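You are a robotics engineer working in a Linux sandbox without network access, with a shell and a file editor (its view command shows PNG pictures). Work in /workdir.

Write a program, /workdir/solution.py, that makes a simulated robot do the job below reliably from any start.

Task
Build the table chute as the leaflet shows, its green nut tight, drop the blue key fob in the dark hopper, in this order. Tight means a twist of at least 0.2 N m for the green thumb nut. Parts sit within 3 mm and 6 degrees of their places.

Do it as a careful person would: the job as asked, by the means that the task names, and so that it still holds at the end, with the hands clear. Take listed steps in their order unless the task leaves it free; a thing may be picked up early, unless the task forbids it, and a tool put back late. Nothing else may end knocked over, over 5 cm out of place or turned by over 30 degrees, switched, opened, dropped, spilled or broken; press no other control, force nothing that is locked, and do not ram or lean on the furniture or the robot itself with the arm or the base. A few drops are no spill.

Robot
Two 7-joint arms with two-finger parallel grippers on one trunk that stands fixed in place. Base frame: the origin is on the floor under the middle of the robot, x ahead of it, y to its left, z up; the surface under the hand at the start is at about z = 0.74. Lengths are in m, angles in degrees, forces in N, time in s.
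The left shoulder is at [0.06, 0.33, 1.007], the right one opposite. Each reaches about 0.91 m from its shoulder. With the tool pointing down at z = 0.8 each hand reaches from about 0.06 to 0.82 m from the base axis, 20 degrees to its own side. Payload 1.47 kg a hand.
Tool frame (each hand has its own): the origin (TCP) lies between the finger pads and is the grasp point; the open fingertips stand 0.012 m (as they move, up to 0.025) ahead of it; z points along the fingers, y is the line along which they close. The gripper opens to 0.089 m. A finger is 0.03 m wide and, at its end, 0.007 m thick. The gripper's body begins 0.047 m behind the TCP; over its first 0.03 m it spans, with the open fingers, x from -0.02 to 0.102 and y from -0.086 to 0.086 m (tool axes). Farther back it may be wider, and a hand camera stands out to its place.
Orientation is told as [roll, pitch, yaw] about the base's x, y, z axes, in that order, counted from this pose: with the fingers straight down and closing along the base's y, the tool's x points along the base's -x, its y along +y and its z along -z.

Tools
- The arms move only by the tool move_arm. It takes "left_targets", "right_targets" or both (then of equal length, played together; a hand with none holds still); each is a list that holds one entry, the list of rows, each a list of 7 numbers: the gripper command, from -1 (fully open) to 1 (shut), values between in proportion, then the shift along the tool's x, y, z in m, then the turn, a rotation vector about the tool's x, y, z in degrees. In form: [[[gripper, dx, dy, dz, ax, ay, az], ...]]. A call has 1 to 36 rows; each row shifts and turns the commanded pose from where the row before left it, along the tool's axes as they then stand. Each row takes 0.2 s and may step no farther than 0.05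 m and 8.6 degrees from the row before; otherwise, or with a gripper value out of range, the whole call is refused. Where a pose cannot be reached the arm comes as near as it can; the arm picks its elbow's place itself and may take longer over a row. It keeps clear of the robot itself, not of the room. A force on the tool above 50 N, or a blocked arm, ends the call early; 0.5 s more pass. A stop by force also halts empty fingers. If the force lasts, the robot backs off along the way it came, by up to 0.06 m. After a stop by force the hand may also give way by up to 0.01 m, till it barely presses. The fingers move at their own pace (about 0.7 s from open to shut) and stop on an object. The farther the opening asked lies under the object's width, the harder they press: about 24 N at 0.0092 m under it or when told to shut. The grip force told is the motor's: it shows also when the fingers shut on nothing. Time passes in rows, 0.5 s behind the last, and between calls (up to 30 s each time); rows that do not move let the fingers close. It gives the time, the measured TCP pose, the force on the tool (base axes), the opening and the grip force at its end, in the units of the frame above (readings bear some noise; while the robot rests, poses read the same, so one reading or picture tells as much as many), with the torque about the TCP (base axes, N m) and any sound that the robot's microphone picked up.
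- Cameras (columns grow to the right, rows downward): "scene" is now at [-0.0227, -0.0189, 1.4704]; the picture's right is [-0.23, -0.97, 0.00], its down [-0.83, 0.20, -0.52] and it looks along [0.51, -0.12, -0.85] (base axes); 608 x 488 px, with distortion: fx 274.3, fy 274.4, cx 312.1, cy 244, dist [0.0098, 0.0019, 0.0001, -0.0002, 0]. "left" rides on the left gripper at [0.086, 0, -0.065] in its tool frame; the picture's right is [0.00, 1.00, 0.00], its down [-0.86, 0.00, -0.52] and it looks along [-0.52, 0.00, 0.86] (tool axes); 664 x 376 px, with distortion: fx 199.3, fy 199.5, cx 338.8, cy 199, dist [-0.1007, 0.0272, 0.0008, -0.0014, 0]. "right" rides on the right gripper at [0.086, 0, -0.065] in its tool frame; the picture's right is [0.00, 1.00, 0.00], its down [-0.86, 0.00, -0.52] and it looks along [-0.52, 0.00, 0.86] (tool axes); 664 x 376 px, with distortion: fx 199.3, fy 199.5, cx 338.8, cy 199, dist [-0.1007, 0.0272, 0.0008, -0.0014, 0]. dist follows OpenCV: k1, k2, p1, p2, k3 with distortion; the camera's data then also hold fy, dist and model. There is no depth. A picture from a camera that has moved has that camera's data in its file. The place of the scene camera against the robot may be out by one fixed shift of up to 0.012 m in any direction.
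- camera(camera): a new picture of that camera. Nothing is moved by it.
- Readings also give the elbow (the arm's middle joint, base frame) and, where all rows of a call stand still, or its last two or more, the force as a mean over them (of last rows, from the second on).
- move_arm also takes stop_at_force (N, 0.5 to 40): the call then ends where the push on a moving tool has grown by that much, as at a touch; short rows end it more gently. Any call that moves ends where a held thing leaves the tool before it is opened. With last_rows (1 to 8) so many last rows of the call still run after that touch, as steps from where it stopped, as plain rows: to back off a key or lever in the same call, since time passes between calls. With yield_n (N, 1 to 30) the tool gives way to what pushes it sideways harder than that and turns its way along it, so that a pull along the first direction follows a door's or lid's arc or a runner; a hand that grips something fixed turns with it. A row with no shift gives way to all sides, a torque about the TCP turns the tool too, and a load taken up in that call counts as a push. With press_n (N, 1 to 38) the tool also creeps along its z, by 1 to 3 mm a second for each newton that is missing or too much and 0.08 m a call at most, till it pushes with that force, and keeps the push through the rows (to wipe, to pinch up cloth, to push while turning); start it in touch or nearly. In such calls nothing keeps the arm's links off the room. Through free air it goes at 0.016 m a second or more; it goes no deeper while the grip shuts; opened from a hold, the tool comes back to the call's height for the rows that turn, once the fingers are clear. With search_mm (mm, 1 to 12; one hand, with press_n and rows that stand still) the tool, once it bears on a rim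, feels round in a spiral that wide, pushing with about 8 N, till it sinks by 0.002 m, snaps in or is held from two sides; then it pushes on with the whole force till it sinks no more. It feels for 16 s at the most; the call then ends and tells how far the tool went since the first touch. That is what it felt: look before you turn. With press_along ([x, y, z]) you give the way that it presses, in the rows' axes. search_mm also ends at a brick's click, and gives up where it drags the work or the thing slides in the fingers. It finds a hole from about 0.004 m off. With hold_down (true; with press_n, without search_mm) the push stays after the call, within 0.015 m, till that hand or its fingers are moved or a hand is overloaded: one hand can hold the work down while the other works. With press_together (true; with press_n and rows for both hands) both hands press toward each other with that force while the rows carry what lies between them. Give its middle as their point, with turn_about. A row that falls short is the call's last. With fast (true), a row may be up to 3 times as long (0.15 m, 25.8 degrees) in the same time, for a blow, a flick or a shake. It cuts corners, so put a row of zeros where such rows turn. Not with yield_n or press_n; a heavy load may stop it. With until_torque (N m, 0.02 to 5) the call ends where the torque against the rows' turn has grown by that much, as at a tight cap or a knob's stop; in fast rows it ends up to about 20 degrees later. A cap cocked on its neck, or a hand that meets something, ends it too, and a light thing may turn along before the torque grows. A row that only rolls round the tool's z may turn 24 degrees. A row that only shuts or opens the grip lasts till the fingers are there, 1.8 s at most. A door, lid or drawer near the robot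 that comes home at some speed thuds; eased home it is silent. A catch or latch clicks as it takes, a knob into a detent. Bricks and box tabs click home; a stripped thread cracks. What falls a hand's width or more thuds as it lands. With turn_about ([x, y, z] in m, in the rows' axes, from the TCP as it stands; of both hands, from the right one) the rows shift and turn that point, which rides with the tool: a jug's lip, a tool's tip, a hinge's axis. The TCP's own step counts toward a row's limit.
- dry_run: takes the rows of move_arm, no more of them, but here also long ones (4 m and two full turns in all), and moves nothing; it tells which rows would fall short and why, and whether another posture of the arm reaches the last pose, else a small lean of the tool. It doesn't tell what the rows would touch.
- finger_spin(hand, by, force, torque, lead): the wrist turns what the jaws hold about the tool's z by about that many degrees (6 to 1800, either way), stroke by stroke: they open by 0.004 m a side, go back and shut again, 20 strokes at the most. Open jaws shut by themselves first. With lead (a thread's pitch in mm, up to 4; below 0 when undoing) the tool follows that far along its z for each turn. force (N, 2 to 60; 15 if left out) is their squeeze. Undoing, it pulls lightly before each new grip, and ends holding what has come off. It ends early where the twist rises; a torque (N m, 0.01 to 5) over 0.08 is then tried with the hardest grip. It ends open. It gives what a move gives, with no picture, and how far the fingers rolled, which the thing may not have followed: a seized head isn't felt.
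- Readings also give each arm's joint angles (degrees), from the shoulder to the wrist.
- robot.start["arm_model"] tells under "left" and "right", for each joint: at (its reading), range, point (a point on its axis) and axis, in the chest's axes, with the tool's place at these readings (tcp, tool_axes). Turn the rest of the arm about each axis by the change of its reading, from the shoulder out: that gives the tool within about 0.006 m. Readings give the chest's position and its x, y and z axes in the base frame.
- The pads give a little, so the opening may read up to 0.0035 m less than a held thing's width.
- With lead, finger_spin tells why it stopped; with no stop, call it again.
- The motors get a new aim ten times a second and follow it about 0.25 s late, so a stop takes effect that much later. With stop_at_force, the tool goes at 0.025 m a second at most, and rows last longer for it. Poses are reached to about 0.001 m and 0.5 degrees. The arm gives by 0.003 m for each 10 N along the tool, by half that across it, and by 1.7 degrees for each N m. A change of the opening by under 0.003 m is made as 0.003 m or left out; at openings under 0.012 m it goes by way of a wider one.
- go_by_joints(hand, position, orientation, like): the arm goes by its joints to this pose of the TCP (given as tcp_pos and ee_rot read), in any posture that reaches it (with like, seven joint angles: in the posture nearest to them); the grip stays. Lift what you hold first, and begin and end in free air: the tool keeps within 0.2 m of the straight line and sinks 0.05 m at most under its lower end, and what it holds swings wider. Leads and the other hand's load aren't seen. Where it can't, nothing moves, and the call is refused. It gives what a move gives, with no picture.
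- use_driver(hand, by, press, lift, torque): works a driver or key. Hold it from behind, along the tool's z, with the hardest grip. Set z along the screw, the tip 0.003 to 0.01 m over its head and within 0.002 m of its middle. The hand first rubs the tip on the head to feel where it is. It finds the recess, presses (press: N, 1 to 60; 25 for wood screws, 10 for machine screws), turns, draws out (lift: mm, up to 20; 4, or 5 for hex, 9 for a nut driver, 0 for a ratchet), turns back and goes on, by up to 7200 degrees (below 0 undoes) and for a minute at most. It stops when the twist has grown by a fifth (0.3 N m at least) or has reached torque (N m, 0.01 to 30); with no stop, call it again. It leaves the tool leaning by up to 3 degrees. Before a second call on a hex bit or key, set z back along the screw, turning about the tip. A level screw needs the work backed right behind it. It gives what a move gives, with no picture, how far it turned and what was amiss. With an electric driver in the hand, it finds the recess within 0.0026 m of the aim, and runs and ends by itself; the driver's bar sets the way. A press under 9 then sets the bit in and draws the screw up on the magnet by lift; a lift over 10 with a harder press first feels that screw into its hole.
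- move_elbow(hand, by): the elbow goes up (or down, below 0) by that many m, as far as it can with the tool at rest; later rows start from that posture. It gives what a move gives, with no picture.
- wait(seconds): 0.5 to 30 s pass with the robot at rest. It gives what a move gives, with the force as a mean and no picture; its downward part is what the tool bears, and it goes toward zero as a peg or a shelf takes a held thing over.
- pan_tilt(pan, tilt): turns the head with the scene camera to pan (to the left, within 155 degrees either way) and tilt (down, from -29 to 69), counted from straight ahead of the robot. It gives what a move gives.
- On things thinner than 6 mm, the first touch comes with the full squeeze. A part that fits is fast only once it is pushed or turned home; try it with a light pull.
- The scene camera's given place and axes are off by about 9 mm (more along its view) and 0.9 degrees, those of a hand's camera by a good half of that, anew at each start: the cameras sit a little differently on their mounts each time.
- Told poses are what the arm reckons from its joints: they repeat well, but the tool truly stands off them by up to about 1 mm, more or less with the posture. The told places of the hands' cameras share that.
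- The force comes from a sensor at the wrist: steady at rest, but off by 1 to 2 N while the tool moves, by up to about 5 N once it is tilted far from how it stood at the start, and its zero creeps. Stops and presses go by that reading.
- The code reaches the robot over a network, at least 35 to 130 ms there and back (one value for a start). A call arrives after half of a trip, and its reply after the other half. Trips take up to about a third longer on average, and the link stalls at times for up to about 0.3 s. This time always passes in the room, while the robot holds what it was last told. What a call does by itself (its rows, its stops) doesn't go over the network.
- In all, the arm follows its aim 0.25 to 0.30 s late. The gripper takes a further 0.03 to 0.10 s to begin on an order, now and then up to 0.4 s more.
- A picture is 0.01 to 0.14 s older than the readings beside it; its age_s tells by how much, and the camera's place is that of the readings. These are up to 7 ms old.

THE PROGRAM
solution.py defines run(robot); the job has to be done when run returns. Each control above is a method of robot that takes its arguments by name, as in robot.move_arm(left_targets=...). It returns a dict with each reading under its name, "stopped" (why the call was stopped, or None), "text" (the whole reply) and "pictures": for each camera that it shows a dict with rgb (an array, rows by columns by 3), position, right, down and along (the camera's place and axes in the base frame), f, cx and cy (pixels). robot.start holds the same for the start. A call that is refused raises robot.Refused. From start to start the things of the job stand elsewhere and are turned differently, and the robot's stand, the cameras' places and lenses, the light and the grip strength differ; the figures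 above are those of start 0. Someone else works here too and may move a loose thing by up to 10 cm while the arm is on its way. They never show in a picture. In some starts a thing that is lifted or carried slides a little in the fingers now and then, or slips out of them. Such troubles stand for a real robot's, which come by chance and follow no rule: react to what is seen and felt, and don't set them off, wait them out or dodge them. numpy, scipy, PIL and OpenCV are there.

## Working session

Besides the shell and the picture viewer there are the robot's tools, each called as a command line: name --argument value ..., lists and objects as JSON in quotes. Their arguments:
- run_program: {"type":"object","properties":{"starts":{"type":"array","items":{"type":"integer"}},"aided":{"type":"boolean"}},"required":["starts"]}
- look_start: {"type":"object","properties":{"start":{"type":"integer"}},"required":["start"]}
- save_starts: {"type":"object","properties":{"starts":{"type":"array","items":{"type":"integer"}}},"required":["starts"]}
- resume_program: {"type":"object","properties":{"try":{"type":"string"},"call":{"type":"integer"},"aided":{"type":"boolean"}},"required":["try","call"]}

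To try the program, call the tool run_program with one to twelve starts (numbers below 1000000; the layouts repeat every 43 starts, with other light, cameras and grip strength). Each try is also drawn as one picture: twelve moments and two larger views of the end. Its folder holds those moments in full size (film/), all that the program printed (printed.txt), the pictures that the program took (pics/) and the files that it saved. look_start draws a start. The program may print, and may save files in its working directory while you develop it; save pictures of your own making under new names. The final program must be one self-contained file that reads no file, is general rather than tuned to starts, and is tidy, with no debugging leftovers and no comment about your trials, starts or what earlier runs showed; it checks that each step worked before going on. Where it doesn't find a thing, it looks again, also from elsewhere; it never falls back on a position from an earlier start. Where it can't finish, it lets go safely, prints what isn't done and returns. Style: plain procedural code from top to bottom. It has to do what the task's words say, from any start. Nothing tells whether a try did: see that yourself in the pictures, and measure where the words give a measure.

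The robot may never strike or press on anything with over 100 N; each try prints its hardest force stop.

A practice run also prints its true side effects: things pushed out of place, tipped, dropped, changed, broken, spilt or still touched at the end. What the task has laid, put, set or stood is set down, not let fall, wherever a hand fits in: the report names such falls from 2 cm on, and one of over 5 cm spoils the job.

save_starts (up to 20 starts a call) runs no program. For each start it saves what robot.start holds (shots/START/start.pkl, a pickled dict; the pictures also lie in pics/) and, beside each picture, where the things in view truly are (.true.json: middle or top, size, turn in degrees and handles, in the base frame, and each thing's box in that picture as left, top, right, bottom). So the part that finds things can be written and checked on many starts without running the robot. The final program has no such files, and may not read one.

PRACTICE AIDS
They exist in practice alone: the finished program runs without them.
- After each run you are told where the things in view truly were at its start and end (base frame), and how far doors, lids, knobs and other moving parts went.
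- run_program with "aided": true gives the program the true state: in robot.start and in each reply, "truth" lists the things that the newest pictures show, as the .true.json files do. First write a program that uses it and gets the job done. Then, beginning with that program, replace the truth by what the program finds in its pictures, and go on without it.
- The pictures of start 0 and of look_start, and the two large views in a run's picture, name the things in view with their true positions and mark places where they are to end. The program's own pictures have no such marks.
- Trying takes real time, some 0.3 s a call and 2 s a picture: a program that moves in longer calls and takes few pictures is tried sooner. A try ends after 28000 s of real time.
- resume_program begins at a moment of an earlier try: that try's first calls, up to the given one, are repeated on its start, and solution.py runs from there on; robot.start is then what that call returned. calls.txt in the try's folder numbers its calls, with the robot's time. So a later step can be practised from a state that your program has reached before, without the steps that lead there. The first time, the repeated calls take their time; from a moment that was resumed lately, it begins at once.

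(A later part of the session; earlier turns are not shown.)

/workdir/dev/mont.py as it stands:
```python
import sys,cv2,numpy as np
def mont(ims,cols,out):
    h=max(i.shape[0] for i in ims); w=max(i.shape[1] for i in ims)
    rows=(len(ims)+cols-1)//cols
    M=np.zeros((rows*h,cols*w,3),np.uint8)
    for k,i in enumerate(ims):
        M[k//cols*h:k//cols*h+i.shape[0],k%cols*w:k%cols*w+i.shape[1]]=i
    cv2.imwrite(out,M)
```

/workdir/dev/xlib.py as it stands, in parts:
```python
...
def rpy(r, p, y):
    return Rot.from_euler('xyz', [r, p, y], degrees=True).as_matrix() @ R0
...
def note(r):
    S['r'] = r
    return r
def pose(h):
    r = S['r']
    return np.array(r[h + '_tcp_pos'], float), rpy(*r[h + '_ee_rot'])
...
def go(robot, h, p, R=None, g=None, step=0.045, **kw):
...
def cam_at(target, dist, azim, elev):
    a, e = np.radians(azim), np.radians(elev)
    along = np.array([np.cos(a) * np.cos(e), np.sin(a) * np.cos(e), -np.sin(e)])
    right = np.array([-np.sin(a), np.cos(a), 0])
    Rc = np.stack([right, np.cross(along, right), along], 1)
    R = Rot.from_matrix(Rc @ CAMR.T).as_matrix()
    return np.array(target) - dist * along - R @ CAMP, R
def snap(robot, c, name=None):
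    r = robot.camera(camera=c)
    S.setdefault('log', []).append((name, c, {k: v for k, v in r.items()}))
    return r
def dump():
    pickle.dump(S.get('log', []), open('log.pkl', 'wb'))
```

View /workdir/view/a.png

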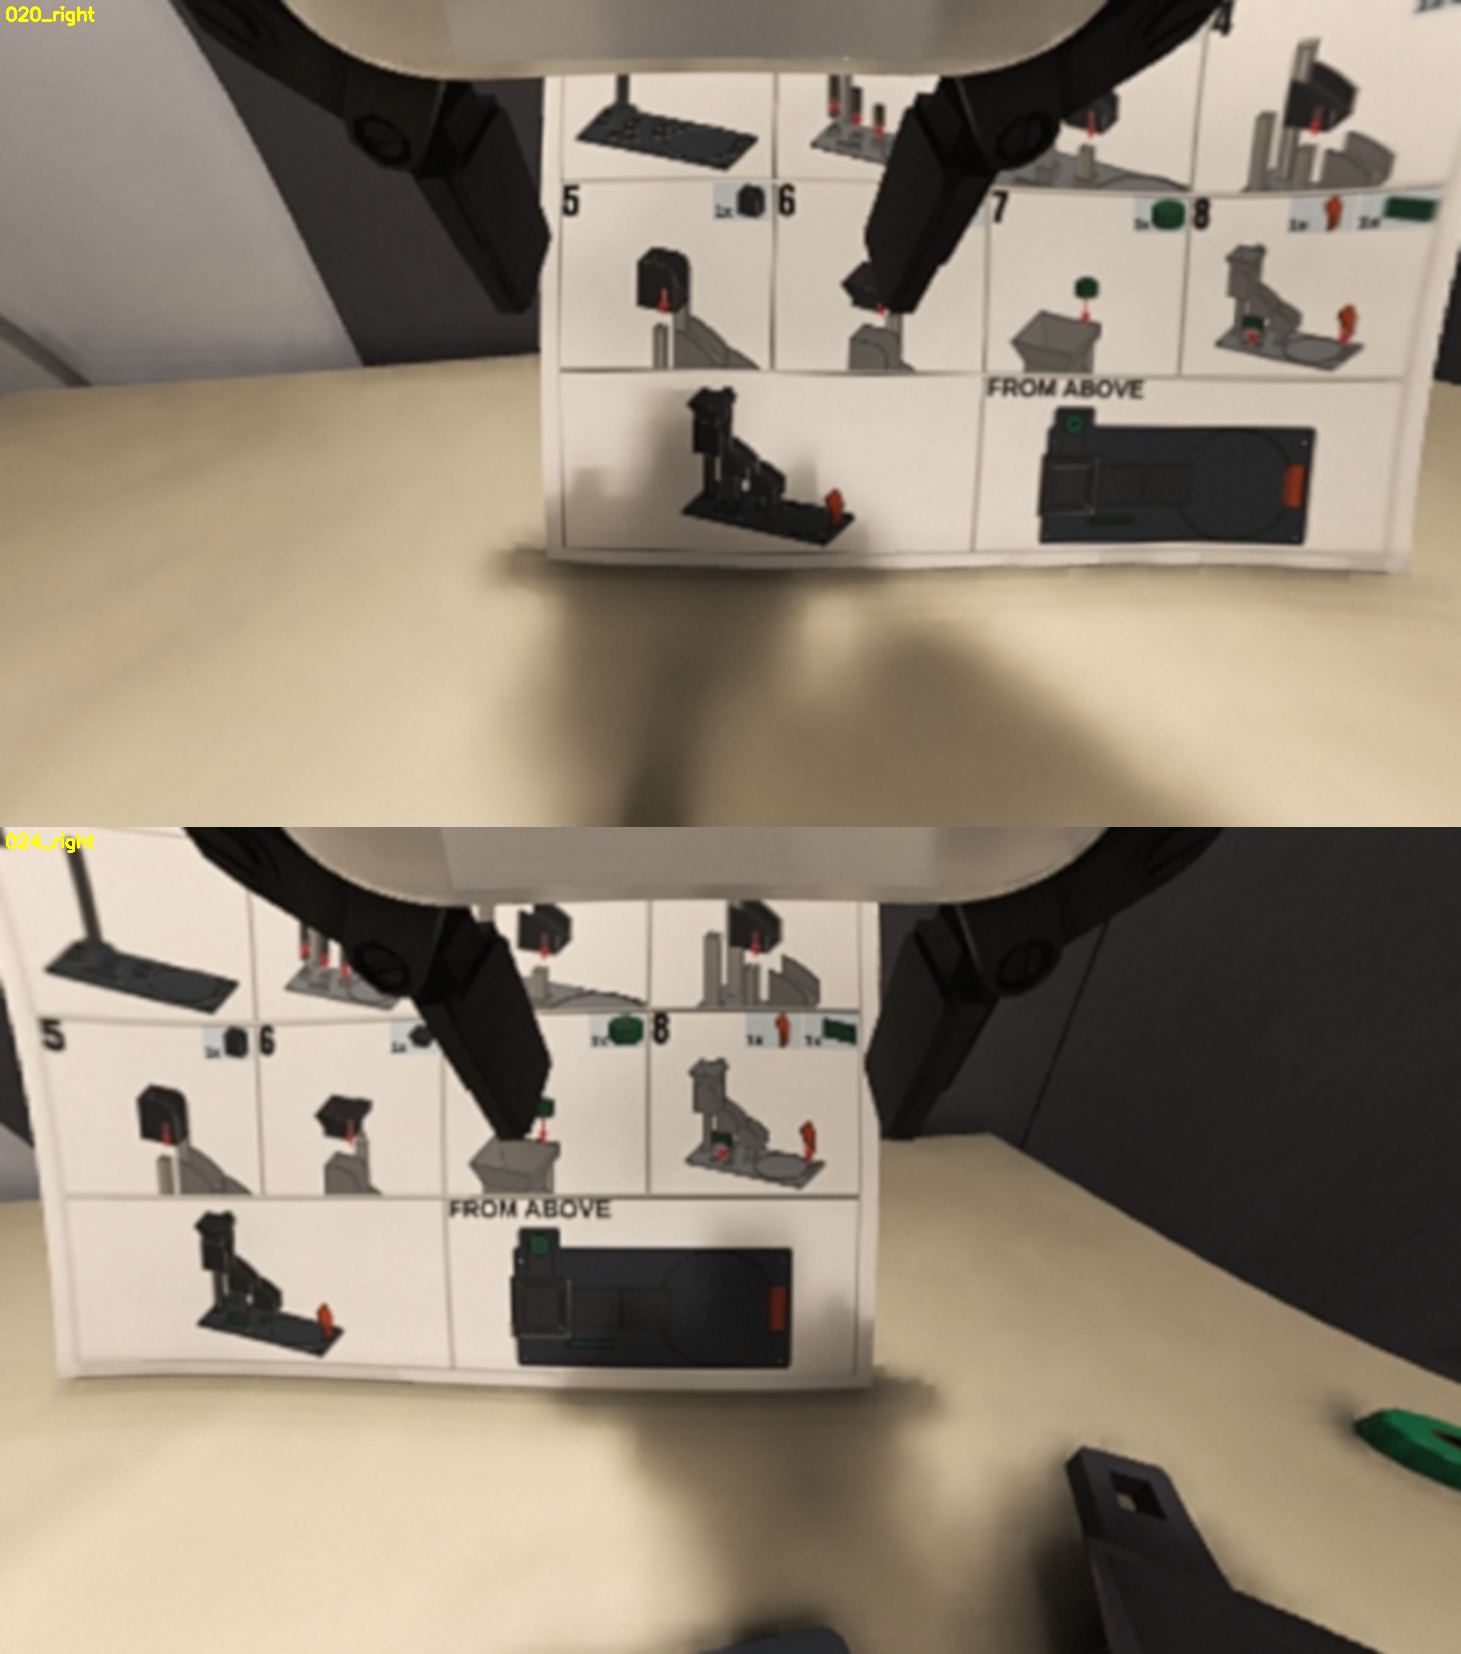

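```bash
cd /workdir; cat > dev/q.py <<'E'
import pickle,cv2,numpy as np
for s in range(43):
    st=pickle.load(open(f'shots/{s}/start.pkl','rb'))
    o=[]
    for c in ('scene','left','right'):
        p=st['pictures'][c]; g=p['rgb'].astype(np.float32).mean(2)
        gx=np.hypot(cv2.Sobel(g,-1,1,0),cv2.Sobel(g,-1,0,1))/8
        gb=cv2.GaussianBlur(g,(0,0),2); gy=np.hypot(cv2.Sobel(gb,-1,1,0),cv2.Sobel(gb,-1,0,1))/8
        nz=np.median(np.abs(g-cv2.medianBlur(g,3)))
        o.append('%s f%.0f %dx%d sh%.2f nz%.1f m%3.0f'%(c[0],p['f'],g.shape[1],g.shape[0],np.percentile(gx,99.7)/np.percentile(gy,99.7),np.mean(np.abs(g-cv2.medianBlur(g,3))),np.percentile(g,85)))
    print(s,' | '.join(o), np.round(st['left_tcp_pos'],2),np.round(st['right_tcp_pos'],2),st['head pan, tilt'])
E
python3 dev/q.py
```

```text
0 s f274 608x488 sh2.73 nz1.4 m185 | l f199 664x376 sh1.91 nz0.7 m153 | r f199 664x376 sh2.21 nz1.4 m227 [ 0.39 -0.01  1.16] [ 0.3  -0.25  1.16] [-13.4, 58.4]
1 s f257 608x488 sh2.46 nz1.4 m177 | l f199 664x376 sh2.11 nz0.6 m168 | r f199 664x376 sh2.21 nz1.4 m168 [0.35 0.18 1.19] [ 0.32 -0.04  1.16] [7.3, 52.9]
2 s f269 608x488 sh2.54 nz1.1 m202 | l f199 664x376 sh2.48 nz1.0 m188 | r f199 664x376 sh2.16 nz1.0 m152 [0.38 0.09 1.14] [ 0.3  -0.25  1.18] [-7.6, 56.0]
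3 s f252 608x488 sh2.34 nz0.7 m193 | l f199 664x376 sh2.09 nz0.8 m160 | r f199 664x376 sh1.93 nz1.0 m180 [0.36 0.16 1.17] [ 0.37 -0.13  1.17] [4.4, 53.8]
4 s f234 608x488 sh2.31 nz1.3 m207 | l f199 664x376 sh2.27 nz1.1 m175 | r f199 664x376 sh2.00 nz0.5 m168 [0.5  0.08 1.09] [ 0.33 -0.22  1.17] [-7.6, 59.0]
5 s f235 608x488 sh2.50 nz0.9 m202 | l f199 664x376 sh1.82 nz1.3 m151 | r f199 664x376 sh2.05 nz0.7 m161 [0.38 0.08 1.19] [ 0.32 -0.22  1.14] [-11.2, 52.9]
6 s f246 608x488 sh2.68 nz1.0 m195 | l f199 664x376 sh2.40 nz1.3 m201 | r f199 664x376 sh1.81 nz0.6 m162 [0.46 0.07 1.14] [ 0.32 -0.23  1.15] [-15.0, 56.3]
7 s f267 608x488 sh2.38 nz1.1 m198 | l f199 664x376 sh2.06 nz0.6 m195 | r f199 664x376 sh2.17 nz0.8 m185 [ 0.39 -0.01  1.16] [ 0.34 -0.44  1.14] [-25.1, 57.2]
8 s f293 608x488 sh2.87 nz1.1 m181 | l f199 664x376 sh1.77 nz0.6 m189 | r f199 664x376 sh2.12 nz0.8 m150 [0.37 0.13 1.12] [ 0.35 -0.17  1.11] [-2.0, 54.7]
9 s f238 608x488 sh2.66 nz1.2 m198 | l f199 664x376 sh1.96 nz1.0 m164 | r f199 664x376 sh2.16 nz1.3 m165 [0.38 0.57 1.11] [ 0.33 -0.21  1.15] [-8.4, 48.5]
10 s f261 608x488 sh2.54 nz1.1 m171 | l f199 664x376 sh1.91 nz0.8 m165 | r f199 664x376 sh1.92 nz0.6 m187 [0.35 0.17 1.19] [ 0.37 -0.13  1.17] [0.5, 55.1]
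11 s f274 608x488 sh2.59 nz1.1 m187 | l f199 664x376 sh2.41 nz1.5 m178 | r f199 664x376 sh2.02 nz0.6 m190 [0.36 0.16 1.15] [ 0.38 -0.11  1.1 ] [12.2, 53.1]
12 s f279 608x488 sh2.78 nz1.4 m206 | l f199 664x376 sh2.34 nz0.9 m144 | r f199 664x376 sh2.43 nz0.9 m159 [0.39 0.07 1.18] [ 0.33 -0.2   1.15] [-5.1, 48.6]
13 s f285 608x488 sh2.38 nz1.4 m178 | l f199 664x376 sh2.19 nz0.6 m154 | r f199 664x376 sh2.11 nz0.9 m175 [0.37 0.11 1.2 ] [ 0.36 -0.16  1.16] [-5.0, 59.5]
14 s f268 608x488 sh2.47 nz0.9 m183 | l f199 664x376 sh1.67 nz0.4 m142 | r f199 664x376 sh2.15 nz0.9 m157 [0.34 0.2  1.18] [ 0.36 -0.15  1.18] [5.3, 47.4]
15 s f237 608x488 sh2.48 nz1.6 m175 | l f199 664x376 sh2.29 nz0.6 m161 | r f199 664x376 sh1.97 nz0.6 m169 [0.39 0.01 1.14] [ 0.43 -0.38  1.1 ] [-17.4, 54.3]
16 s f306 608x488 sh2.79 nz1.2 m192 | l f199 664x376 sh1.86 nz1.0 m147 | r f199 664x376 sh1.95 nz0.5 m180 [0.38 0.1  1.17] [ 0.32 -0.22  1.19] [-4.6, 61.2]
17 s f242 608x488 sh2.81 nz1.2 m196 | l f199 664x376 sh2.20 nz1.2 m183 | r f199 664x376 sh2.35 nz1.1 m183 [0.37 0.13 1.13] [ 0.33 -0.2   1.15] [-4.1, 52.3]
18 s f236 608x488 sh2.80 nz1.4 m184 | l f199 664x376 sh1.95 nz0.5 m192 | r f199 664x376 sh2.20 nz0.7 m165 [0.39 0.05 1.07] [ 0.34 -0.19  1.17] [-2.0, 53.3]
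19 s f245 608x488 sh2.56 nz1.3 m182 | l f199 664x376 sh2.21 nz1.2 m180 | r f199 664x376 sh2.09 nz1.3 m177 [0.38 0.09 1.11] [ 0.35 -0.17  1.1 ] [-3.4, 49.7]
20 s f283 608x488 sh2.67 nz1.0 m202 | l f199 664x376 sh2.24 nz0.9 m151 | r f199 664x376 sh1.94 nz0.5 m193 [0.37 0.13 1.15] [ 0.34 -0.19  1.12] [-2.5, 51.3]
21 s f274 608x488 sh2.32 nz0.6 m195 | l f199 664x376 sh2.11 nz0.6 m138 | r f199 664x376 sh2.21 nz1.1 m154 [0.35 0.17 1.18] [ 0.37 -0.14  1.17] [-1.7, 48.0]
22 s f292 608x488 sh2.53 nz1.3 m195 | l f199 664x376 sh2.23 nz0.7 m212 | r f199 664x376 sh2.27 nz0.9 m182 [0.38 0.09 1.16] [ 0.34 -0.19  1.11] [-10.6, 55.2]
23 s f313 608x488 sh2.56 nz0.9 m172 | l f199 664x376 sh2.02 nz0.7 m167 | r f199 664x376 sh1.93 nz0.6 m139 [0.38 0.11 1.13] [ 0.34 -0.2   1.16] [-5.8, 53.8]
24 s f263 608x488 sh2.43 nz1.3 m195 | l f199 664x376 sh2.06 nz1.3 m176 | r f199 664x376 sh1.89 nz1.2 m174 [0.35 0.17 1.1 ] [ 0.37 -0.11  1.16] [0.9, 56.5]
25 s f302 608x488 sh2.91 nz1.3 m200 | l f199 664x376 sh2.19 nz0.8 m164 | r f199 664x376 sh2.13 nz0.9 m193 [0.36 0.14 1.1 ] [ 0.36 -0.16  1.16] [2.5, 49.0]
26 s f298 608x488 sh2.42 nz0.9 m172 | l f199 664x376 sh2.14 nz1.3 m178 | r f199 664x376 sh1.85 nz1.3 m185 [0.38 0.27 1.12] [ 0.37 -0.12  1.15] [5.7, 54.9]
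27 s f292 608x488 sh2.81 nz1.3 m181 | l f199 664x376 sh2.01 nz0.8 m152 | r f199 664x376 sh1.99 nz0.6 m175 [0.36 0.16 1.17] [ 0.34 -0.2   1.12] [-0.7, 53.1]
28 s f228 608x488 sh2.92 nz1.5 m240 | l f199 664x376 sh1.87 nz1.3 m183 | r f199 664x376 sh2.21 nz1.2 m200 [0.33 0.21 1.17] [ 0.38 -0.11  1.16] [8.3, 66.3]
29 s f227 608x488 sh2.57 nz1.3 m188 | l f199 664x376 sh2.34 nz1.3 m158 | r f199 664x376 sh2.43 nz1.2 m176 [0.49 0.08 1.13] [ 0.36 -0.29  1.14] [-7.7, 49.7]
30 s f235 608x488 sh2.50 nz0.9 m186 | l f199 664x376 sh1.91 nz0.7 m193 | r f199 664x376 sh2.14 nz0.8 m165 [0.46 0.65 1.16] [ 0.36 -0.15  1.19] [-5.1, 52.0]
31 s f262 608x488 sh2.69 nz1.1 m171 | l f199 664x376 sh2.42 nz1.6 m135 | r f199 664x376 sh2.26 nz0.7 m169 [0.35 0.18 1.17] [ 0.36 -0.15  1.18] [6.9, 52.3]
32 s f282 608x488 sh2.32 nz0.7 m190 | l f199 664x376 sh2.37 nz0.8 m141 | r f199 664x376 sh2.19 nz0.7 m160 [0.36 0.16 1.18] [ 0.35 -0.18  1.16] [-4.9, 49.3]
33 s f263 608x488 sh2.83 nz1.4 m180 | l f199 664x376 sh1.85 nz0.9 m195 | r f199 664x376 sh2.30 nz1.1 m173 [0.38 0.08 1.09] [ 0.34 -0.19  1.2 ] [-7.2, 55.9]
34 s f236 608x488 sh2.72 nz1.6 m224 | l f199 664x376 sh2.12 nz1.2 m200 | r f199 664x376 sh2.25 nz1.3 m170 [0.37 0.13 1.14] [ 0.36 -0.15  1.2 ] [-2.2, 57.1]
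35 s f273 608x488 sh2.90 nz1.2 m195 | l f199 664x376 sh2.30 nz0.7 m167 | r f199 664x376 sh2.24 nz1.1 m165 [0.37 0.13 1.15] [ 0.36 -0.15  1.12] [2.4, 52.8]
36 s f227 608x488 sh2.72 nz1.0 m202 | l f199 664x376 sh1.83 nz1.2 m169 | r f199 664x376 sh1.83 nz0.7 m204 [0.36 0.15 1.18] [ 0.35 -0.18  1.1 ] [-3.7, 51.5]
37 s f303 608x488 sh2.80 nz1.9 m191 | l f199 664x376 sh2.33 nz0.9 m165 | r f199 664x376 sh2.10 nz1.5 m193 [0.37 0.13 1.18] [ 0.37 -0.13  1.12] [-2.1, 53.3]
38 s f274 608x488 sh2.28 nz1.4 m181 | l f199 664x376 sh1.93 nz1.1 m181 | r f199 664x376 sh2.28 nz0.8 m158 [0.34 0.61 1.11] [ 0.36 -0.15  1.18] [5.1, 42.9]
39 s f246 608x488 sh2.33 nz1.0 m183 | l f199 664x376 sh2.30 nz0.8 m175 | r f199 664x376 sh2.21 nz0.7 m156 [0.39 0.05 1.1 ] [ 0.34 -0.2   1.2 ] [-5.4, 54.8]
40 s f314 608x488 sh2.44 nz1.0 m210 | l f199 664x376 sh1.94 nz0.7 m186 | r f199 664x376 sh2.42 nz1.1 m188 [0.36 0.15 1.14] [ 0.37 -0.13  1.1 ] [-0.9, 51.1]
41 s f297 608x488 sh2.78 nz1.1 m165 | l f199 664x376 sh1.72 nz0.4 m170 | r f199 664x376 sh2.16 nz1.4 m192 [0.38 0.11 1.11] [ 0.38 -0.26  1.1 ] [-8.2, 55.1]
42 s f313 608x488 sh2.60 nz1.0 m203 | l f199 664x376 sh1.78 nz0.6 m157 | r f199 664x376 sh1.94 nz1.4 m170 [0.38 0.11 1.1 ] [ 0.34 -0.19  1.19] [-3.9, 53.1]
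```

```bash
cd /workdir; python3 - <<'E'
import json,cv2,numpy as np,glob
for s in (29,12,2):
    D={}
    for f in glob.glob(f'shots/{s}/pics/*.true.json'):
        for t in json.load(open(f))['things']: D[t['name']+('T' if 'top' in t else '')]=t
    print(s,[(n,t.get('centre',t.get('top')),t['yaw']) for n,t in D.items()])
ims=[cv2.resize(cv2.imread(f'shots/{s}/pics/000_scene.png')[110:330,110:530],None,fx=2,fy=2,interpolation=cv2.INTER_CUBIC) for s in (29,2)]
cv2.imwrite('view/a.png',np.vstack(ims))
E
```

```text
29 [('short pillar', [0.448, 0.268, 0.773], -27.0), ('low slide section', [0.511, 0.169, 0.774], -93.0), ('medium pillar', [0.771, 0.171, 0.797], -64.0), ('medium slide section', [0.623, 0.304, 0.777], -91.0), ('tall pillar', [0.744, 0.224, 0.818], -64.0), ('high-walled slide section', [0.476, 0.041, 0.781], 14.0), ('dark hopper', [0.73, -0.402, 0.762], -74.0), ('green sign', [0.485, -0.365, 0.763], -93.0), ('orange dish guard', [0.541, -0.522, 0.745], 148.0), ('green thumb nut', [0.767, -0.296, 0.747], 151.0), ('blue key fob', [0.492, -0.223, 0.755], -93.0), ('dark hopperT', [0.703, -0.409, 0.754], -74.0), ('print board', [0.488, -0.297, 0.751], -93.0)]
12 [('short pillar', [0.462, 0.064, 0.773], -98.0), ('low slide section', [0.638, 0.195, 0.774], -121.0), ('medium pillar', [0.768, 0.224, 0.797], -92.0), ('medium slide section', [0.584, 0.331, 0.777], -73.0), ('tall pillar', [0.77, 0.284, 0.818], -92.0), ('high-walled slide section', [0.506, -0.088, 0.781], 179.0), ('dark hopper', [0.635, -0.322, 0.762], -83.0), ('green sign', [0.496, -0.349, 0.763], -88.0), ('orange dish guard', [0.703, -0.512, 0.745], -128.0), ('green thumb nut', [0.523, -0.494, 0.747], 125.0), ('blue key fob', [0.49, -0.206, 0.755], -88.0), ('dark hopperT', [0.607, -0.326, 0.754], -83.0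), ('print board', [0.493, -0.281, 0.751], -88.0)]
2 [('short pillar', [0.713, 0.242, 0.773], 147.0), ('low slide section', [0.455, 0.099, 0.774], -97.0), ('medium pillar', [0.544, 0.244, 0.797], -97.0), ('medium slide section', [0.364, 0.187, 0.777], -88.0), ('tall pillar', [0.551, 0.304, 0.818], -97.0), ('high-walled slide section', [0.317, -0.004, 0.781], 5.0), ('dark hopper', [0.564, -0.415, 0.762], -108.0), ('green sign', [0.317, -0.366, 0.763], -95.0), ('orange dish guard', [0.408, -0.414, 0.745], 87.0), ('green thumb nut', [0.544, -0.516, 0.747], 119.0), ('blue key fob', [0.329, -0.224, 0.755], -95.0), ('dark hopperT', [0.537, -0.406, 0.754], -108.0), ('print board', [0.323, -0.298, 0.751], -95.0)]
```

View /workdir/view/a.png

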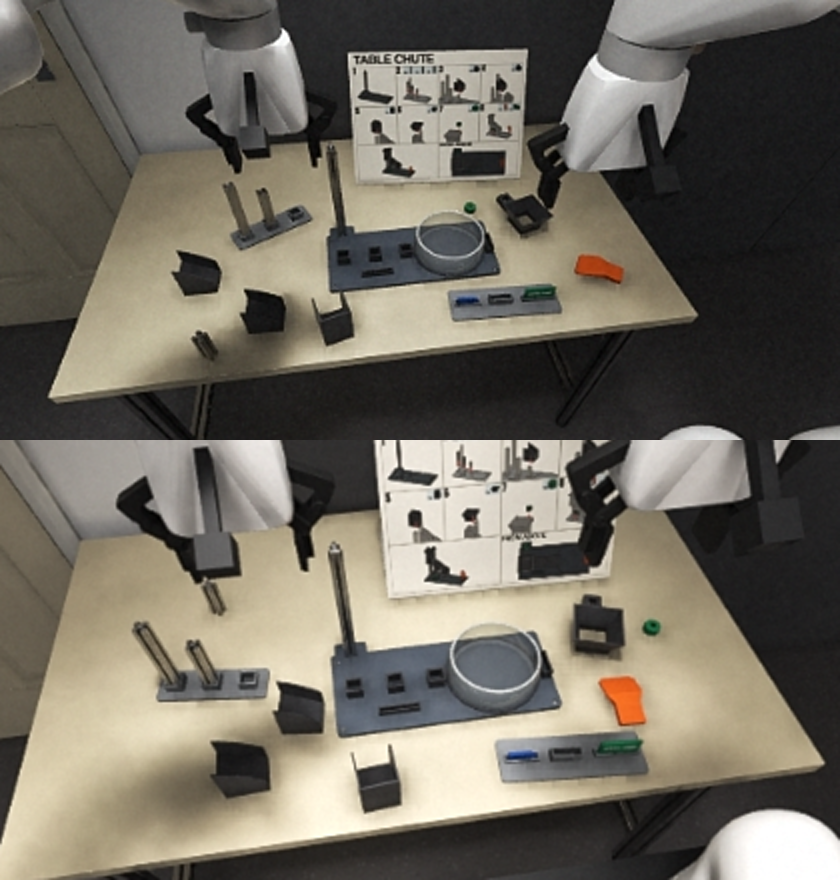

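```bash
cd /workdir; cat > dev/x2.py <<'E'
def orbit(robot, h, name, c, views, zsafe=1.08):
    for d, az, el in views:
        p, R = cam_at(c, d, az, el)
        p0, Ra = pose(h)
        if np.linalg.norm(p - p0) > 0.02:
            go(robot, h, [p0[0], p0[1], max(p0[2], zsafe)])
            go(robot, h, [p[0], p[1], max(p[2], zsafe)], R)
        go(robot, h, p, R)
        note(robot.wait(seconds=0.5))
        snap(robot, h, name)
def run(robot):
    note(robot.start)
    go(robot, 'left', [0.3, 0.45, 1.15])
    go(robot, 'right', [0.3, -0.45, 1.15])
    snap(robot, 'scene', 'scene')
    orbit(robot, 'left', 'high', [0.317, -0.004, 0.785], [(0.17, 0, 90), (0.17, -50, 55), (0.17, -90, 35), (0.17, -140, 50)], 0.95)
    orbit(robot, 'left', 'med', [0.364, 0.187, 0.78], [(0.17, 0, 90), (0.17, 0, 35), (0.17, -50, 50), (0.17, -90, 40), (0.17, 60, 50), (0.17, 90, 45)], 0.95)
    orbit(robot, 'left', 'low', [0.455, 0.099, 0.78], [(0.17, 0, 90), (0.19, 0, 45), (0.19, 50, 55)], 0.98)
    orbit(robot, 'left', 'pillar', [0.544, 0.244, 0.83], [(0.17, 0, 80), (0.19, 0, 40), (0.19, 40, 55)], 1.02)
    orbit(robot, 'left', 'pboard', [0.537, 0.185, 0.76], [(0.2, 0, 75)], 1.02)
    orbit(robot, 'left', 'short', [0.713, 0.242, 0.79], [(0.17, 0, 60)], 1.05)
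    orbit(robot, 'left', 'mast', [0.57, 0.0, 1.0], [(0.14, 0, 30), (0.14, 0, 60), (0.14, 0, 85), (0.14, -50, 45)], 1.12)
    orbit(robot, 'left', 'base', [0.49, -0.07, 0.75], [(0.2, 0, 60), (0.2, -30, 90), (0.2, -45, 55), (0.4, 0, 70)], 1.1)
    go(robot, 'left', [0.45, -0.05, 1.15]); go(robot, 'left', [0.3, 0.45, 1.15], rpy(0, 0, 0))
    orbit(robot, 'right', 'hopper', [0.564, -0.415, 0.765], [(0.18, 0, 90), (0.18, 0, 40), (0.18, 70, 45), (0.18, -60, 50), (0.18, 120, 55)], 0.95)
    orbit(robot, 'right', 'nut', [0.544, -0.516, 0.747], [(0.14, 0, 90), (0.15, 0, 45)], 0.92)
    orbit(robot, 'right', 'guard', [0.408, -0.414, 0.75], [(0.15, 0, 90), (0.16, 90, 35), (0.16, 0, 45), (0.16, 50, 55)], 0.92)
    orbit(robot, 'right', 'print', [0.323, -0.298, 0.755], [(0.16, 0, 90), (0.16, 0, 45), (0.19, 90, 55)], 0.92)
    orbit(robot, 'right', 'gslot', [0.49, -0.29, 0.755], [(0.17, 0, 90), (0.17, 90, 55), (0.19, 0, 55)], 0.95)
    go(robot, 'right', [0.3, -0.45, 1.15], rpy(0, 0, 0))
    dump()
E
cat dev/xlib.py dev/x2.py > solution.py; python3 - <<'E'
import pickle,numpy as np
p=pickle.load(open('/workdir/shots/2/start.pkl','rb'))['pictures']['scene']
def bp(u,v,z):
    u=u/2+110;v=(v-440)/2+110
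    d=p['along']+p['right']*(u-p['cx'])/p['f']+p['down']*(v-p['cy'])/p['fy']
    return p['position']+d*(z-p['position'][2])/d[2]
for a in [(350,650,.76),(353,688,.76),(395,684,.76),(435,678,.76),(400,710,.755),(547,662,.76),(335,547,1.0)]: print(a,bp(*a).round(3))
E
```

```text
(350, 650, 0.76) [0.591 0.002 0.76 ]
(353, 688, 0.76) [0.509 0.003 0.76 ]
(395, 684, 0.76) [ 0.508 -0.066  0.76 ]
(435, 678, 0.76) [ 0.512 -0.134  0.76 ]
(400, 710, 0.755) [ 0.459 -0.068  0.755]
(547, 662, 0.76) [ 0.52  -0.328  0.76 ]
(335, 547, 1.0) [0.567 0.004 1.   ]
```

```bash
cd /workdir; sed -i 's/\[0.57, 0.0, 1.0\]/[0.575, 0.0, 0.99]/; s/\[0.49, -0.29, 0.755\]/[0.5, -0.315, 0.755]/' dev/x2.py; cat dev/xlib.py dev/x2.py > solution.py
```

```text
(no output)
```

run_program --starts '[2]' --aided true

```text
start 2: the program ran to its end; ended at 245 s after 215 calls; force stops 0; side effects: none; picture: runs/005_start2/film.png
truly, at the start (base frame, m): short pillar middle [0.713, 0.242, 0.773], turned 147.0 degrees; low slide section middle [0.455, 0.099, 0.774], turned -97.0 degrees; medium pillar middle [0.544, 0.244, 0.797], turned -97.0 degrees; medium slide section middle [0.364, 0.187, 0.777], turned -88.0 degrees; tall pillar middle [0.551, 0.304, 0.818], turned -97.0 degrees; high-walled slide section middle [0.317, -0.004, 0.781], turned 5.0 degrees; dark hopper middle [0.564, -0.415, 0.762], turned -108.0 degrees; green sign middle [0.317, -0.366, 0.763], turned -95.0 degrees; orange dish guard middle [0.408, -0.414, 0.745], turned 87.0 degrees; green thumb nut middle [0.544, -0.516, 0.747], turned 119.0 degrees; blue key fob middle [0.329, -0.224, 0.755], turned -95.0 degrees; dark hopper top [0.537, -0.406, 0.754], turned -108.0 degrees; print board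 middle [0.323, -0.298, 0.751], turned -95.0 degrees
truly, at the end (base frame, m): short pillar middle [0.713, 0.242, 0.773], turned 147.0 degrees; low slide section middle [0.455, 0.099, 0.774], turned -97.0 degrees; medium pillar middle [0.544, 0.244, 0.797], turned -97.0 degrees; medium slide section middle [0.364, 0.187, 0.777], turned -88.0 degrees; tall pillar middle [0.551, 0.304, 0.818], turned -97.0 degrees; high-walled slide section middle [0.317, -0.004, 0.781], turned 5.0 degrees; dark hopper middle [0.564, -0.415, 0.762], turned -108.0 degrees; green sign middle [0.317, -0.366, 0.763], turned -95.0 degrees; orange dish guard middle [0.408, -0.414, 0.745], turned 87.0 degrees; green thumb nut middle [0.544, -0.516, 0.747], turned 119.0 degrees; blue key fob middle [0.329, -0.224, 0.755], turned -95.0 degrees; dark hopper top [0.537, -0.406, 0.754], turned -108.0 degrees; print board middle [0.323, -0.298, 0.751], turned -95.0 degrees
3089 -0.298   0.92  ] err [1.1 0.3 0.7] rot [-0.3, -13.6, 0.1] F [0.0, -0.2, 0.4] w 0.0888 stop None J [71.1, -89.7, -47.1, 165.6, -59.9, 92.9, -121.0]
go right [ 0.3089 -0.298   0.8255] err [-0.8  0.7 -0.8] rot [0.2, -13.7, 0.2] F [0.0, -0.1, 0.4] w 0.0888 stop None J [61.9, -90.9, -72.5, 175.7, -84.1, 84.7, -122.1]
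go right [ 0.3084 -0.2975  0.92  ] err [-0.5 -0.6  0.2] rot [0.2, -13.8, 0.2] F [0.2, 0.2, 0.3] w 0.0888 stop None J [70.9, -91.5, -47.1, 166.1, -60.2, 93.7, -121.2]
go right [ 0.323  -0.3169  0.92  ] err [-4.   6.9  0.3] rot [-1.8, -6.6, 64.0] F [0.5, 0.0, 0.6] w 0.0888 stop None J [95.2, -115.9, -49.5, 154.7, -66.4, 123.8, -175.6]
go right [ 0.323  -0.3169  0.8515] err [-4.1  8.  68.5] rot [-1.3, -6.3, 63.9] F [0.3, -0.2, 0.3] w 0.0888 stop None J [95.5, -115.5, -49.8, 154.3, -66.2, 123.7, -175.3]
go right [ 0.3191 -0.3091  0.95  ] err [-0.2 -0.5 -0.1] rot [-1.6, -6.2, 64.3] F [0.3, -0.2, -0.1] w 0.0888 stop None J [96.6, -108.9, -45.4, 150.9, -60.7, 121.3, -175.0]
go right [ 0.5399 -0.315   0.95  ] err [-0.6 -0.2 -0.3] rot [-0.4, 31.6, -0.6] F [0.2, 0.2, 0.3] w 0.0888 stop None J [137.7, -73.9, -81.3, 72.0, -56.1, 128.5, -137.7]
go right [ 0.5399 -0.315   0.8248] err [0.7 0.9 0.6] rot [0.0, 31.0, 0.2] F [0.1, 0.2, 0.8] w 0.0888 stop None J [133.6, -84.5, -87.0, 82.5, -64.9, 118.0, -138.2]
go right [ 0.5406 -0.3146  0.95  ] err [ 0.6 -0.4  0.2] rot [0.1, 30.8, 0.2] F [0.5, -0.7, 0.6] w 0.0888 stop None J [137.4, -73.6, -81.2, 72.5, -56.2, 127.7, -138.4]
go right [ 0.5    -0.3224  0.95  ] err [18.   2.9 -1. ] rot [7.6, 10.9, 52.4] F [0.5, -0.4, 0.1] w 0.0888 stop None J [138.3, -104.4, -45.4, 99.2, -89.4, 146.3, -175.7]
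go right [ 0.5    -0.3224  0.8351] err [ 18.    3.3 114.1] rot [7.5, 11.0, 52.4] F [0.2, 0.1, 0.3] w 0.0888 stop None J [138.3, -104.3, -45.5, 99.2, -89.4, 146.3, -175.6]
go right [ 0.518  -0.3191  0.95  ] err [ 0.1 -0.1  0.2] rot [7.5, 11.0, 52.4] F [0.1, -0.2, 0.3] w 0.0888 stop None J [138.4, -104.1, -45.5, 99.0, -89.3, 146.3, -175.5]
go right [ 0.4811 -0.315   0.95  ] err [-1.  -0.4  0.2] rot [0.0, -3.7, -0.1] F [0.1, -0.4, 0.4] w 0.0888 stop None J [114.1, -98.9, -55.5, 124.6, -80.6, 121.4, -122.1]
go right [ 0.4811 -0.315   0.8515] err [0.2 1.  0.1] rot [-0.1, -3.6, -0.1] F [0.4, -0.7, 0.7] w 0.0888 stop None J [103.7, -97.7, -72.9, 132.6, -87.2, 105.8, -124.7]
go right [ 0.3  -0.45  1.15] err [-1.1  0.  -0.8] rot [0.2, -0.6, -0.1] F [0.4, -0.2, 0.3] w 0.0888 stop None J [87.3, -79.2, -28.7, 111.9, -44.0, 136.2, -133.5]
```

```bash
cd /workdir; ls runs; grep -v "stop None" runs/*start2/printed.txt | head; awk '{print}' runs/*start2/printed.txt | python3 -c "
import sys,re
for l in sys.stdin:
    m=re.search(r'err \[(.*?)\]',l)
    if m and max(abs(float(x)) for x in m.group(1).split())>4: print(l[:200].strip())"
```

```text
004_start4
005_start2
go left [0.328  0.0052 0.95  ] err [-10.7  20.9   1.3] rot [1.0, -21.8, -96.8] F [0.2, -0.2, -0.3] w 0.0888 stop None J [148.8, -115.9, -52.8, 139.3, -83.5, 111.6, -175.4]
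go left [0.328  0.0052 0.8641] err [-11.6  19.6  86.9] rot [1.1, -21.2, -97.2] F [0.2, -0.3, 0.5] w 0.0888 stop None J [149.2, -115.2, -52.9, 138.9, -83.3, 111.8, -175.4]
go left [0.364  0.2149 0.8554] err [ -5.4 -10.3   2.9] rot [-0.8, -13.4, -68.8] F [0.1, 0.0, 0.2] w 0.0888 stop None J [102.1, -115.7, -70.5, 154.5, -84.6, 107.9, -175.4]
go left [0.7126 0.242  1.05  ] err [-12.1  -2.4  -1.2] rot [0.0, 1.7, -0.1] F [0.6, 0.0, 0.0] w 0.0888 stop None J [174.3, -62.1, -94.0, 24.0, -73.7, 115.3, -159.2]
go left [0.7125 0.2415 1.12  ] err [ -1.7   0.5 -83.7] rot [-0.2, 1.0, 0.1] F [0.2, 0.1, 0.3] w 0.0888 stop None J [175.0, -63.1, -96.6, 22.7, -72.5, 113.0, -160.3]
go left [ 0.5896 -0.      1.12  ] err [-10.3   0.1  -0.2] rot [-0.2, -9.4, -0.2] F [0.0, -0.4, 0.3] w 0.0888 stop None J [175.4, -50.3, -89.3, 57.4, -63.6, 105.5, -123.2]
go left [ 0.5896 -0.      1.0444] err [-7.7  1.1 60.5] rot [-0.3, -7.5, 0.4] F [0.1, -0.1, 0.6] w 0.0888 stop None J [175.4, -51.8, -89.7, 57.4, -63.1, 105.5, -122.8]
go left [0.5814 0.0012 1.12  ] err [  0.1   0.8 -12.3] rot [-0.3, -7.5, 0.4] F [0.0, -0.1, 0.1] w 0.0888 stop None J [175.5, -51.6, -89.7, 57.1, -63.0, 105.7, -123.0]
go left [0.6113 0.     1.12  ] err [-29.8   2.1 -12.3] rot [-0.3, -7.5, 0.4] F [0.1, -0.1, 0.0] w 0.0888 stop None J [175.5, -51.6, -89.7, 57.1, -63.0, 105.7, -123.0]
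go left [0.6113 0.     1.0332] err [-28.9   3.3  73.3] rot [-0.3, -7.5, 0.4] F [0.1, 0.1, -0.1] w 0.0888 stop None J [175.3, -51.7, -89.7, 57.1, -63.1, 105.6, -123.1]
go left [0.5823 0.0032 1.12  ] err [  0.2   1.  -11.1] rot [-0.8, -7.4, 0.4] F [0.1, 0.2, 0.2] w 0.0888 stop None J [174.9, -51.6, -89.3, 57.2, -62.8, 105.5, -123.1]
go left [ 0.4746 -0.07    1.1   ] err [26.4 19.  -0.2] rot [-1.4, -2.9, -12.7] F [-0.3, 0.0, 0.0] w 0.0888 stop None J [175.3, -45.7, -93.5, 66.5, -48.9, 100.9, -127.3]
go left [ 0.4737 -0.0707  1.1   ] err [  0.8   0.7 -54.9] rot [-0.3, 1.3, 0.1] F [-0.1, -0.2, 0.0] w 0.0888 stop None J [175.3, -52.7, -89.5, 73.2, -52.6, 100.6, -107.6]
go left [ 0.5245 -0.0899  1.1   ] err [-48.6  20.8 -53.8] rot [-0.3, 1.3, 0.1] F [-0.2, 0.2, 0.1] w 0.0888 stop None J [175.3, -52.6, -89.5, 72.9, -52.6, 100.7, -107.9]
go left [ 0.5245 -0.0899  0.8498] err [-47.7  21.5 193.2] rot [-0.2, 1.8, 0.1] F [0.4, 0.2, 0.0] w 0.0888 stop None J [175.3, -53.0, -89.7, 72.8, -52.5, 100.8, -108.0]
go left [ 0.4768 -0.0684  1.1   ] err [  1.    0.1 -52.7] rot [-0.8, 1.8, 0.0] F [0.0, 0.3, 0.1] w 0.0888 stop None J [175.2, -52.9, -89.5, 72.3, -52.3, 100.9, -108.3]
go left [ 0.4249 -0.07    1.1   ] err [31.7 12.1  0.7] rot [-1.6, 1.5, -28.8] F [0.4, -0.2, 0.0] w 0.0888 stop None J [175.6, -46.5, -89.5, 68.3, -46.4, 105.2, -138.4]
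go left [ 0.45 -0.05  1.15] err [-22.2 -16.8 -91.6] rot [-0.3, 11.2, 0.0] F [0.4, 0.2, -0.1] w 0.0888 stop None J [175.1, -48.0, -93.6, 72.7, -37.8, 102.3, -108.2]
go right [ 0.5543 -0.4416  0.95  ] err [-14.   15.1   0.4] rot [-0.8, -16.4, 31.7] F [0.1, 0.1, 0.1] w 0.0888 stop None J [99.0, -102.6, -58.1, 120.2, -87.6, 107.5, -175.5]
go right [ 0.5543 -0.4416  0.8497] err [-13.9  14.8 100.5] rot [-0.9, -16.3, 31.6] F [0.2, -0.3, 0.4] w 0.0888 stop None J [99.0, -102.6, -58.2, 120.3, -87.6, 107.5, -175.4]
go right [ 0.5706 -0.4264  0.95  ] err [-7.7 13.9  0.1] rot [-2.4, -5.9, 33.5] F [0.2, -0.2, 0.1] w 0.0888 stop None J [111.0, -96.8, -58.1, 109.5, -89.0, 116.6, -175.3]
go right [ 0.5706 -0.4264  0.8533] err [-7.8 13.9 96.9] rot [-2.4, -6.0, 33.4] F [0.3, 0.0, 0.2] w 0.0888 stop None J [111.0, -96.8, -58.1, 109.5, -89.1, 116.6, -175.2]
go right [ 0.408  -0.4401  0.92  ] err [18.8 14.6  0.5] rot [11.8, 3.5, 45.6] F [0.0, -0.3, 0.2] w 0.0888 stop None J [110.0, -115.7, -46.3, 119.0, -78.3, 143.1, -175.4]
go right [ 0.408  -0.4401  0.817 ] err [ 18.2  15.1 103.4] rot [11.7, 3.7, 45.6] F [0.1, -0.2, 0.3] w 0.0888 stop None J [109.9, -115.6, -46.4, 119.1, -78.1, 143.1, -175.2]
go right [ 0.323  -0.3169  0.92  ] err [-4.   6.9  0.3] rot [-1.8, -6.6, 64.0] F [0.5, 0.0, 0.6] w 0.0888 stop None J [95.2, -115.9, -49.5, 154.7, -66.4, 123.8, -175.6]
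go right [ 0.323  -0.3169  0.8515] err [-4.1  8.  68.5] rot [-1.3, -6.3, 63.9] F [0.3, -0.2, 0.3] w 0.0888 stop None J [95.5, -115.5, -49.8, 154.3, -66.2, 123.7, -175.3]
go right [ 0.5    -0.3224  0.95  ] err [18.   2.9 -1. ] rot [7.6, 10.9, 52.4] F [0.5, -0.4, 0.1] w 0.0888 stop None J [138.3, -104.4, -45.4, 99.2, -89.4, 146.3, -175.7]
go right [ 0.5    -0.3224  0.8351] err [ 18.    3.3 114.1] rot [7.5, 11.0, 52.4] F [0.2, 0.1, 0.3] w 0.0888 stop None J [138.3, -104.3, -45.5, 99.2, -89.4, 146.3, -175.6]
```

```bash
cd /workdir; cat > dev/cam.py <<'E'
import numpy as np,cv2,pickle
def proj(p,X):
    X=np.atleast_2d(X)-p['position']
    x=X@p['right'];y=X@p['down'];z=X@p['along']
    x=x/z;y=y/z;r=x*x+y*y;k=p['dist']
    s=1+k[0]*r+k[1]*r*r+k[4]*r**3
    return np.stack([p['f']*(x*s+2*k[2]*x*y+k[3]*(r+2*x*x))+p['cx'],p['fy']*(y*s+k[2]*(r+2*y*y)+2*k[3]*x*y)+p['cy']],1)
def enh(rgb,g=0.6):
    return (255*(rgb[:,:,::-1]/255.)**g).astype(np.uint8)
E
cat > dev/m3.py <<'E'
import sys;sys.path.insert(0,'dev')
from mont import *; from cam import *
L=pickle.load(open(sys.argv[1]+'/log.pkl','rb')); names=sys.argv[2].split(','); sc=float(sys.argv[3]); hw=int(sys.argv[4]); hh=int(sys.argv[5]); cols=int(sys.argv[6])
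ims=[]
for k,(n,c,r) in enumerate(L):
    if n in names or str(k) in names:
        p=r['pictures'][c]; i=enh(p['rgb'])[199-hh:199+hh,339-hw:339+hw][::-1,::-1]
        i=cv2.resize(i,None,fx=sc,fy=sc,interpolation=cv2.INTER_CUBIC); cv2.putText(i,f'{k} {n}',(5,20),0,0.6,(0,0,255),2); ims.append(i)
mont(ims,cols,'view/a.png')
E
python3 dev/m3.py runs/005_start2 high,med,low 2.4 75 75 4
```

```text
(no output)
```

View /workdir/view/a.png

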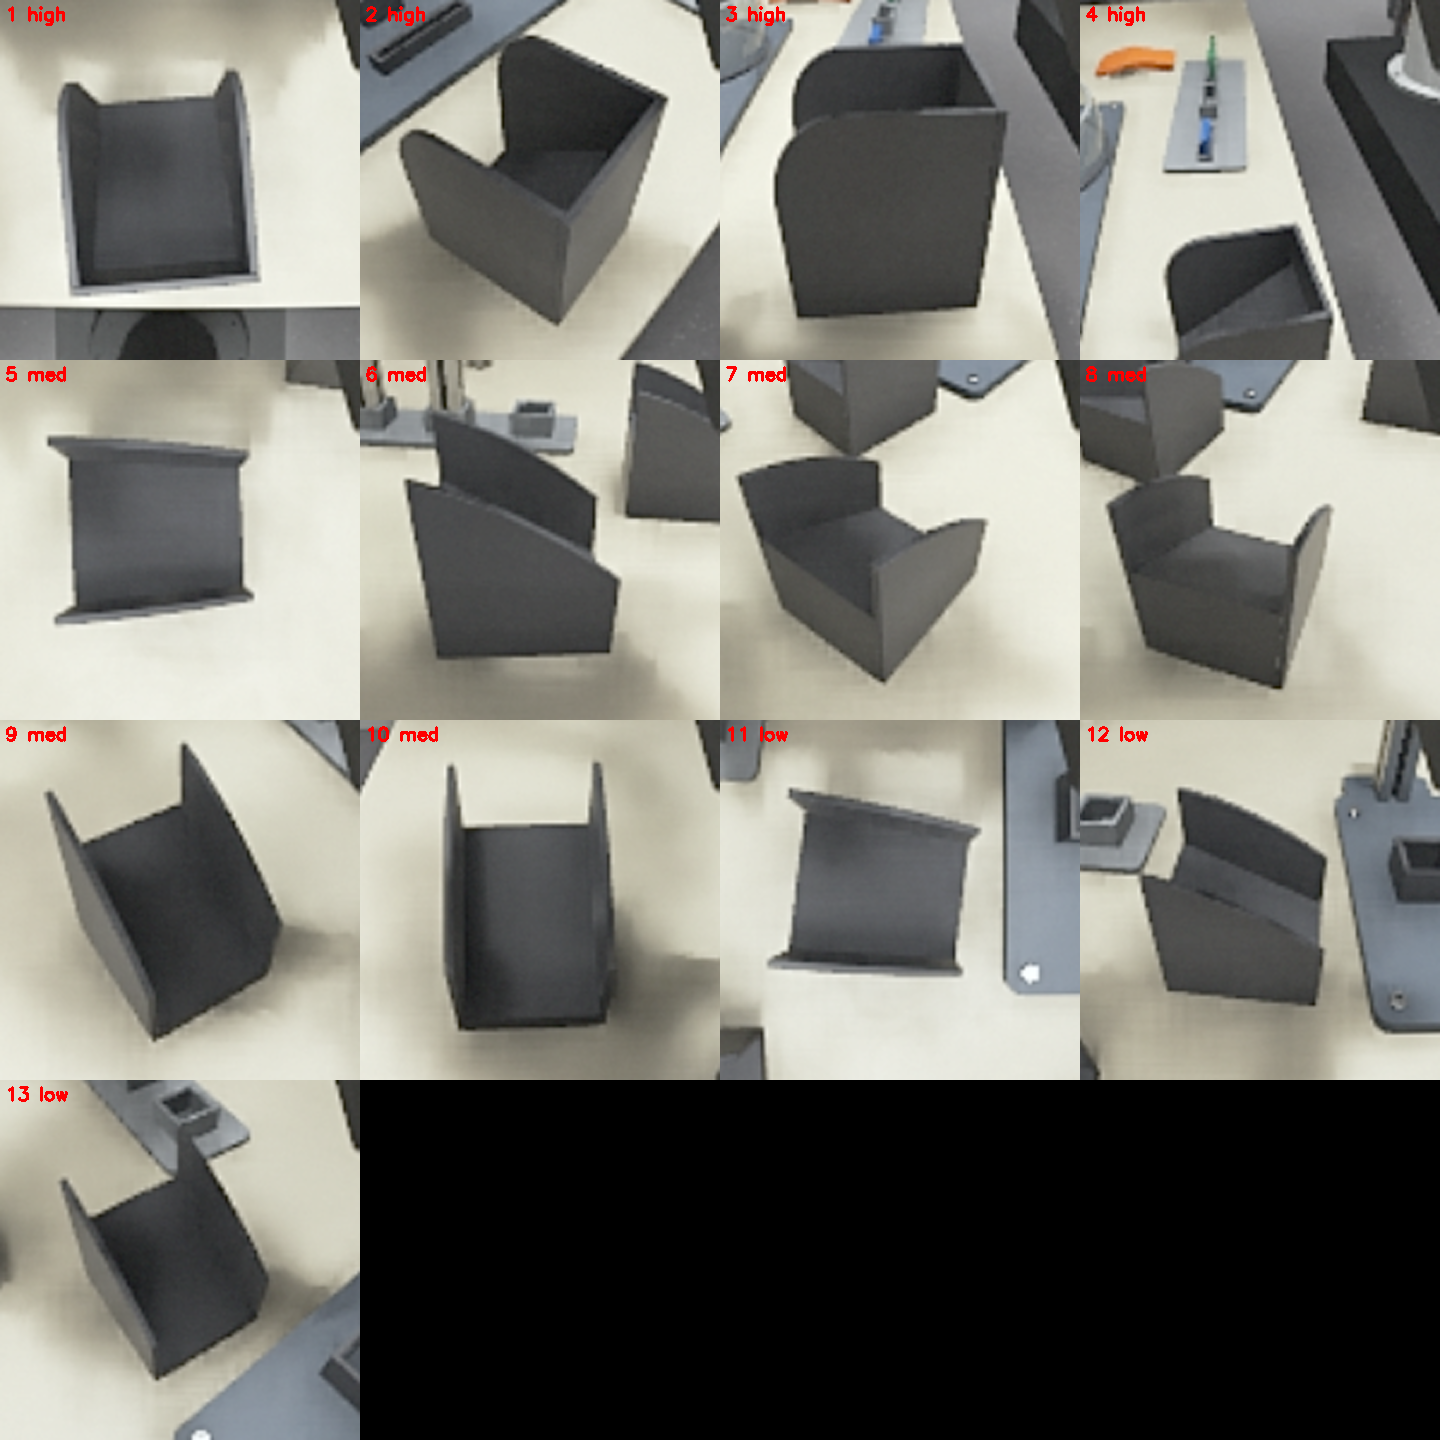

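```bash
cd /workdir; python3 dev/m3.py runs/005_start2 pillar,pboard,short,mast,base 2.4 75 75 4; cp view/a.png view/b.png; python3 dev/m3.py runs/005_start2 hopper,nut,guard,print,gslot 1.8 100 75 4
```

```text
(no output)
```

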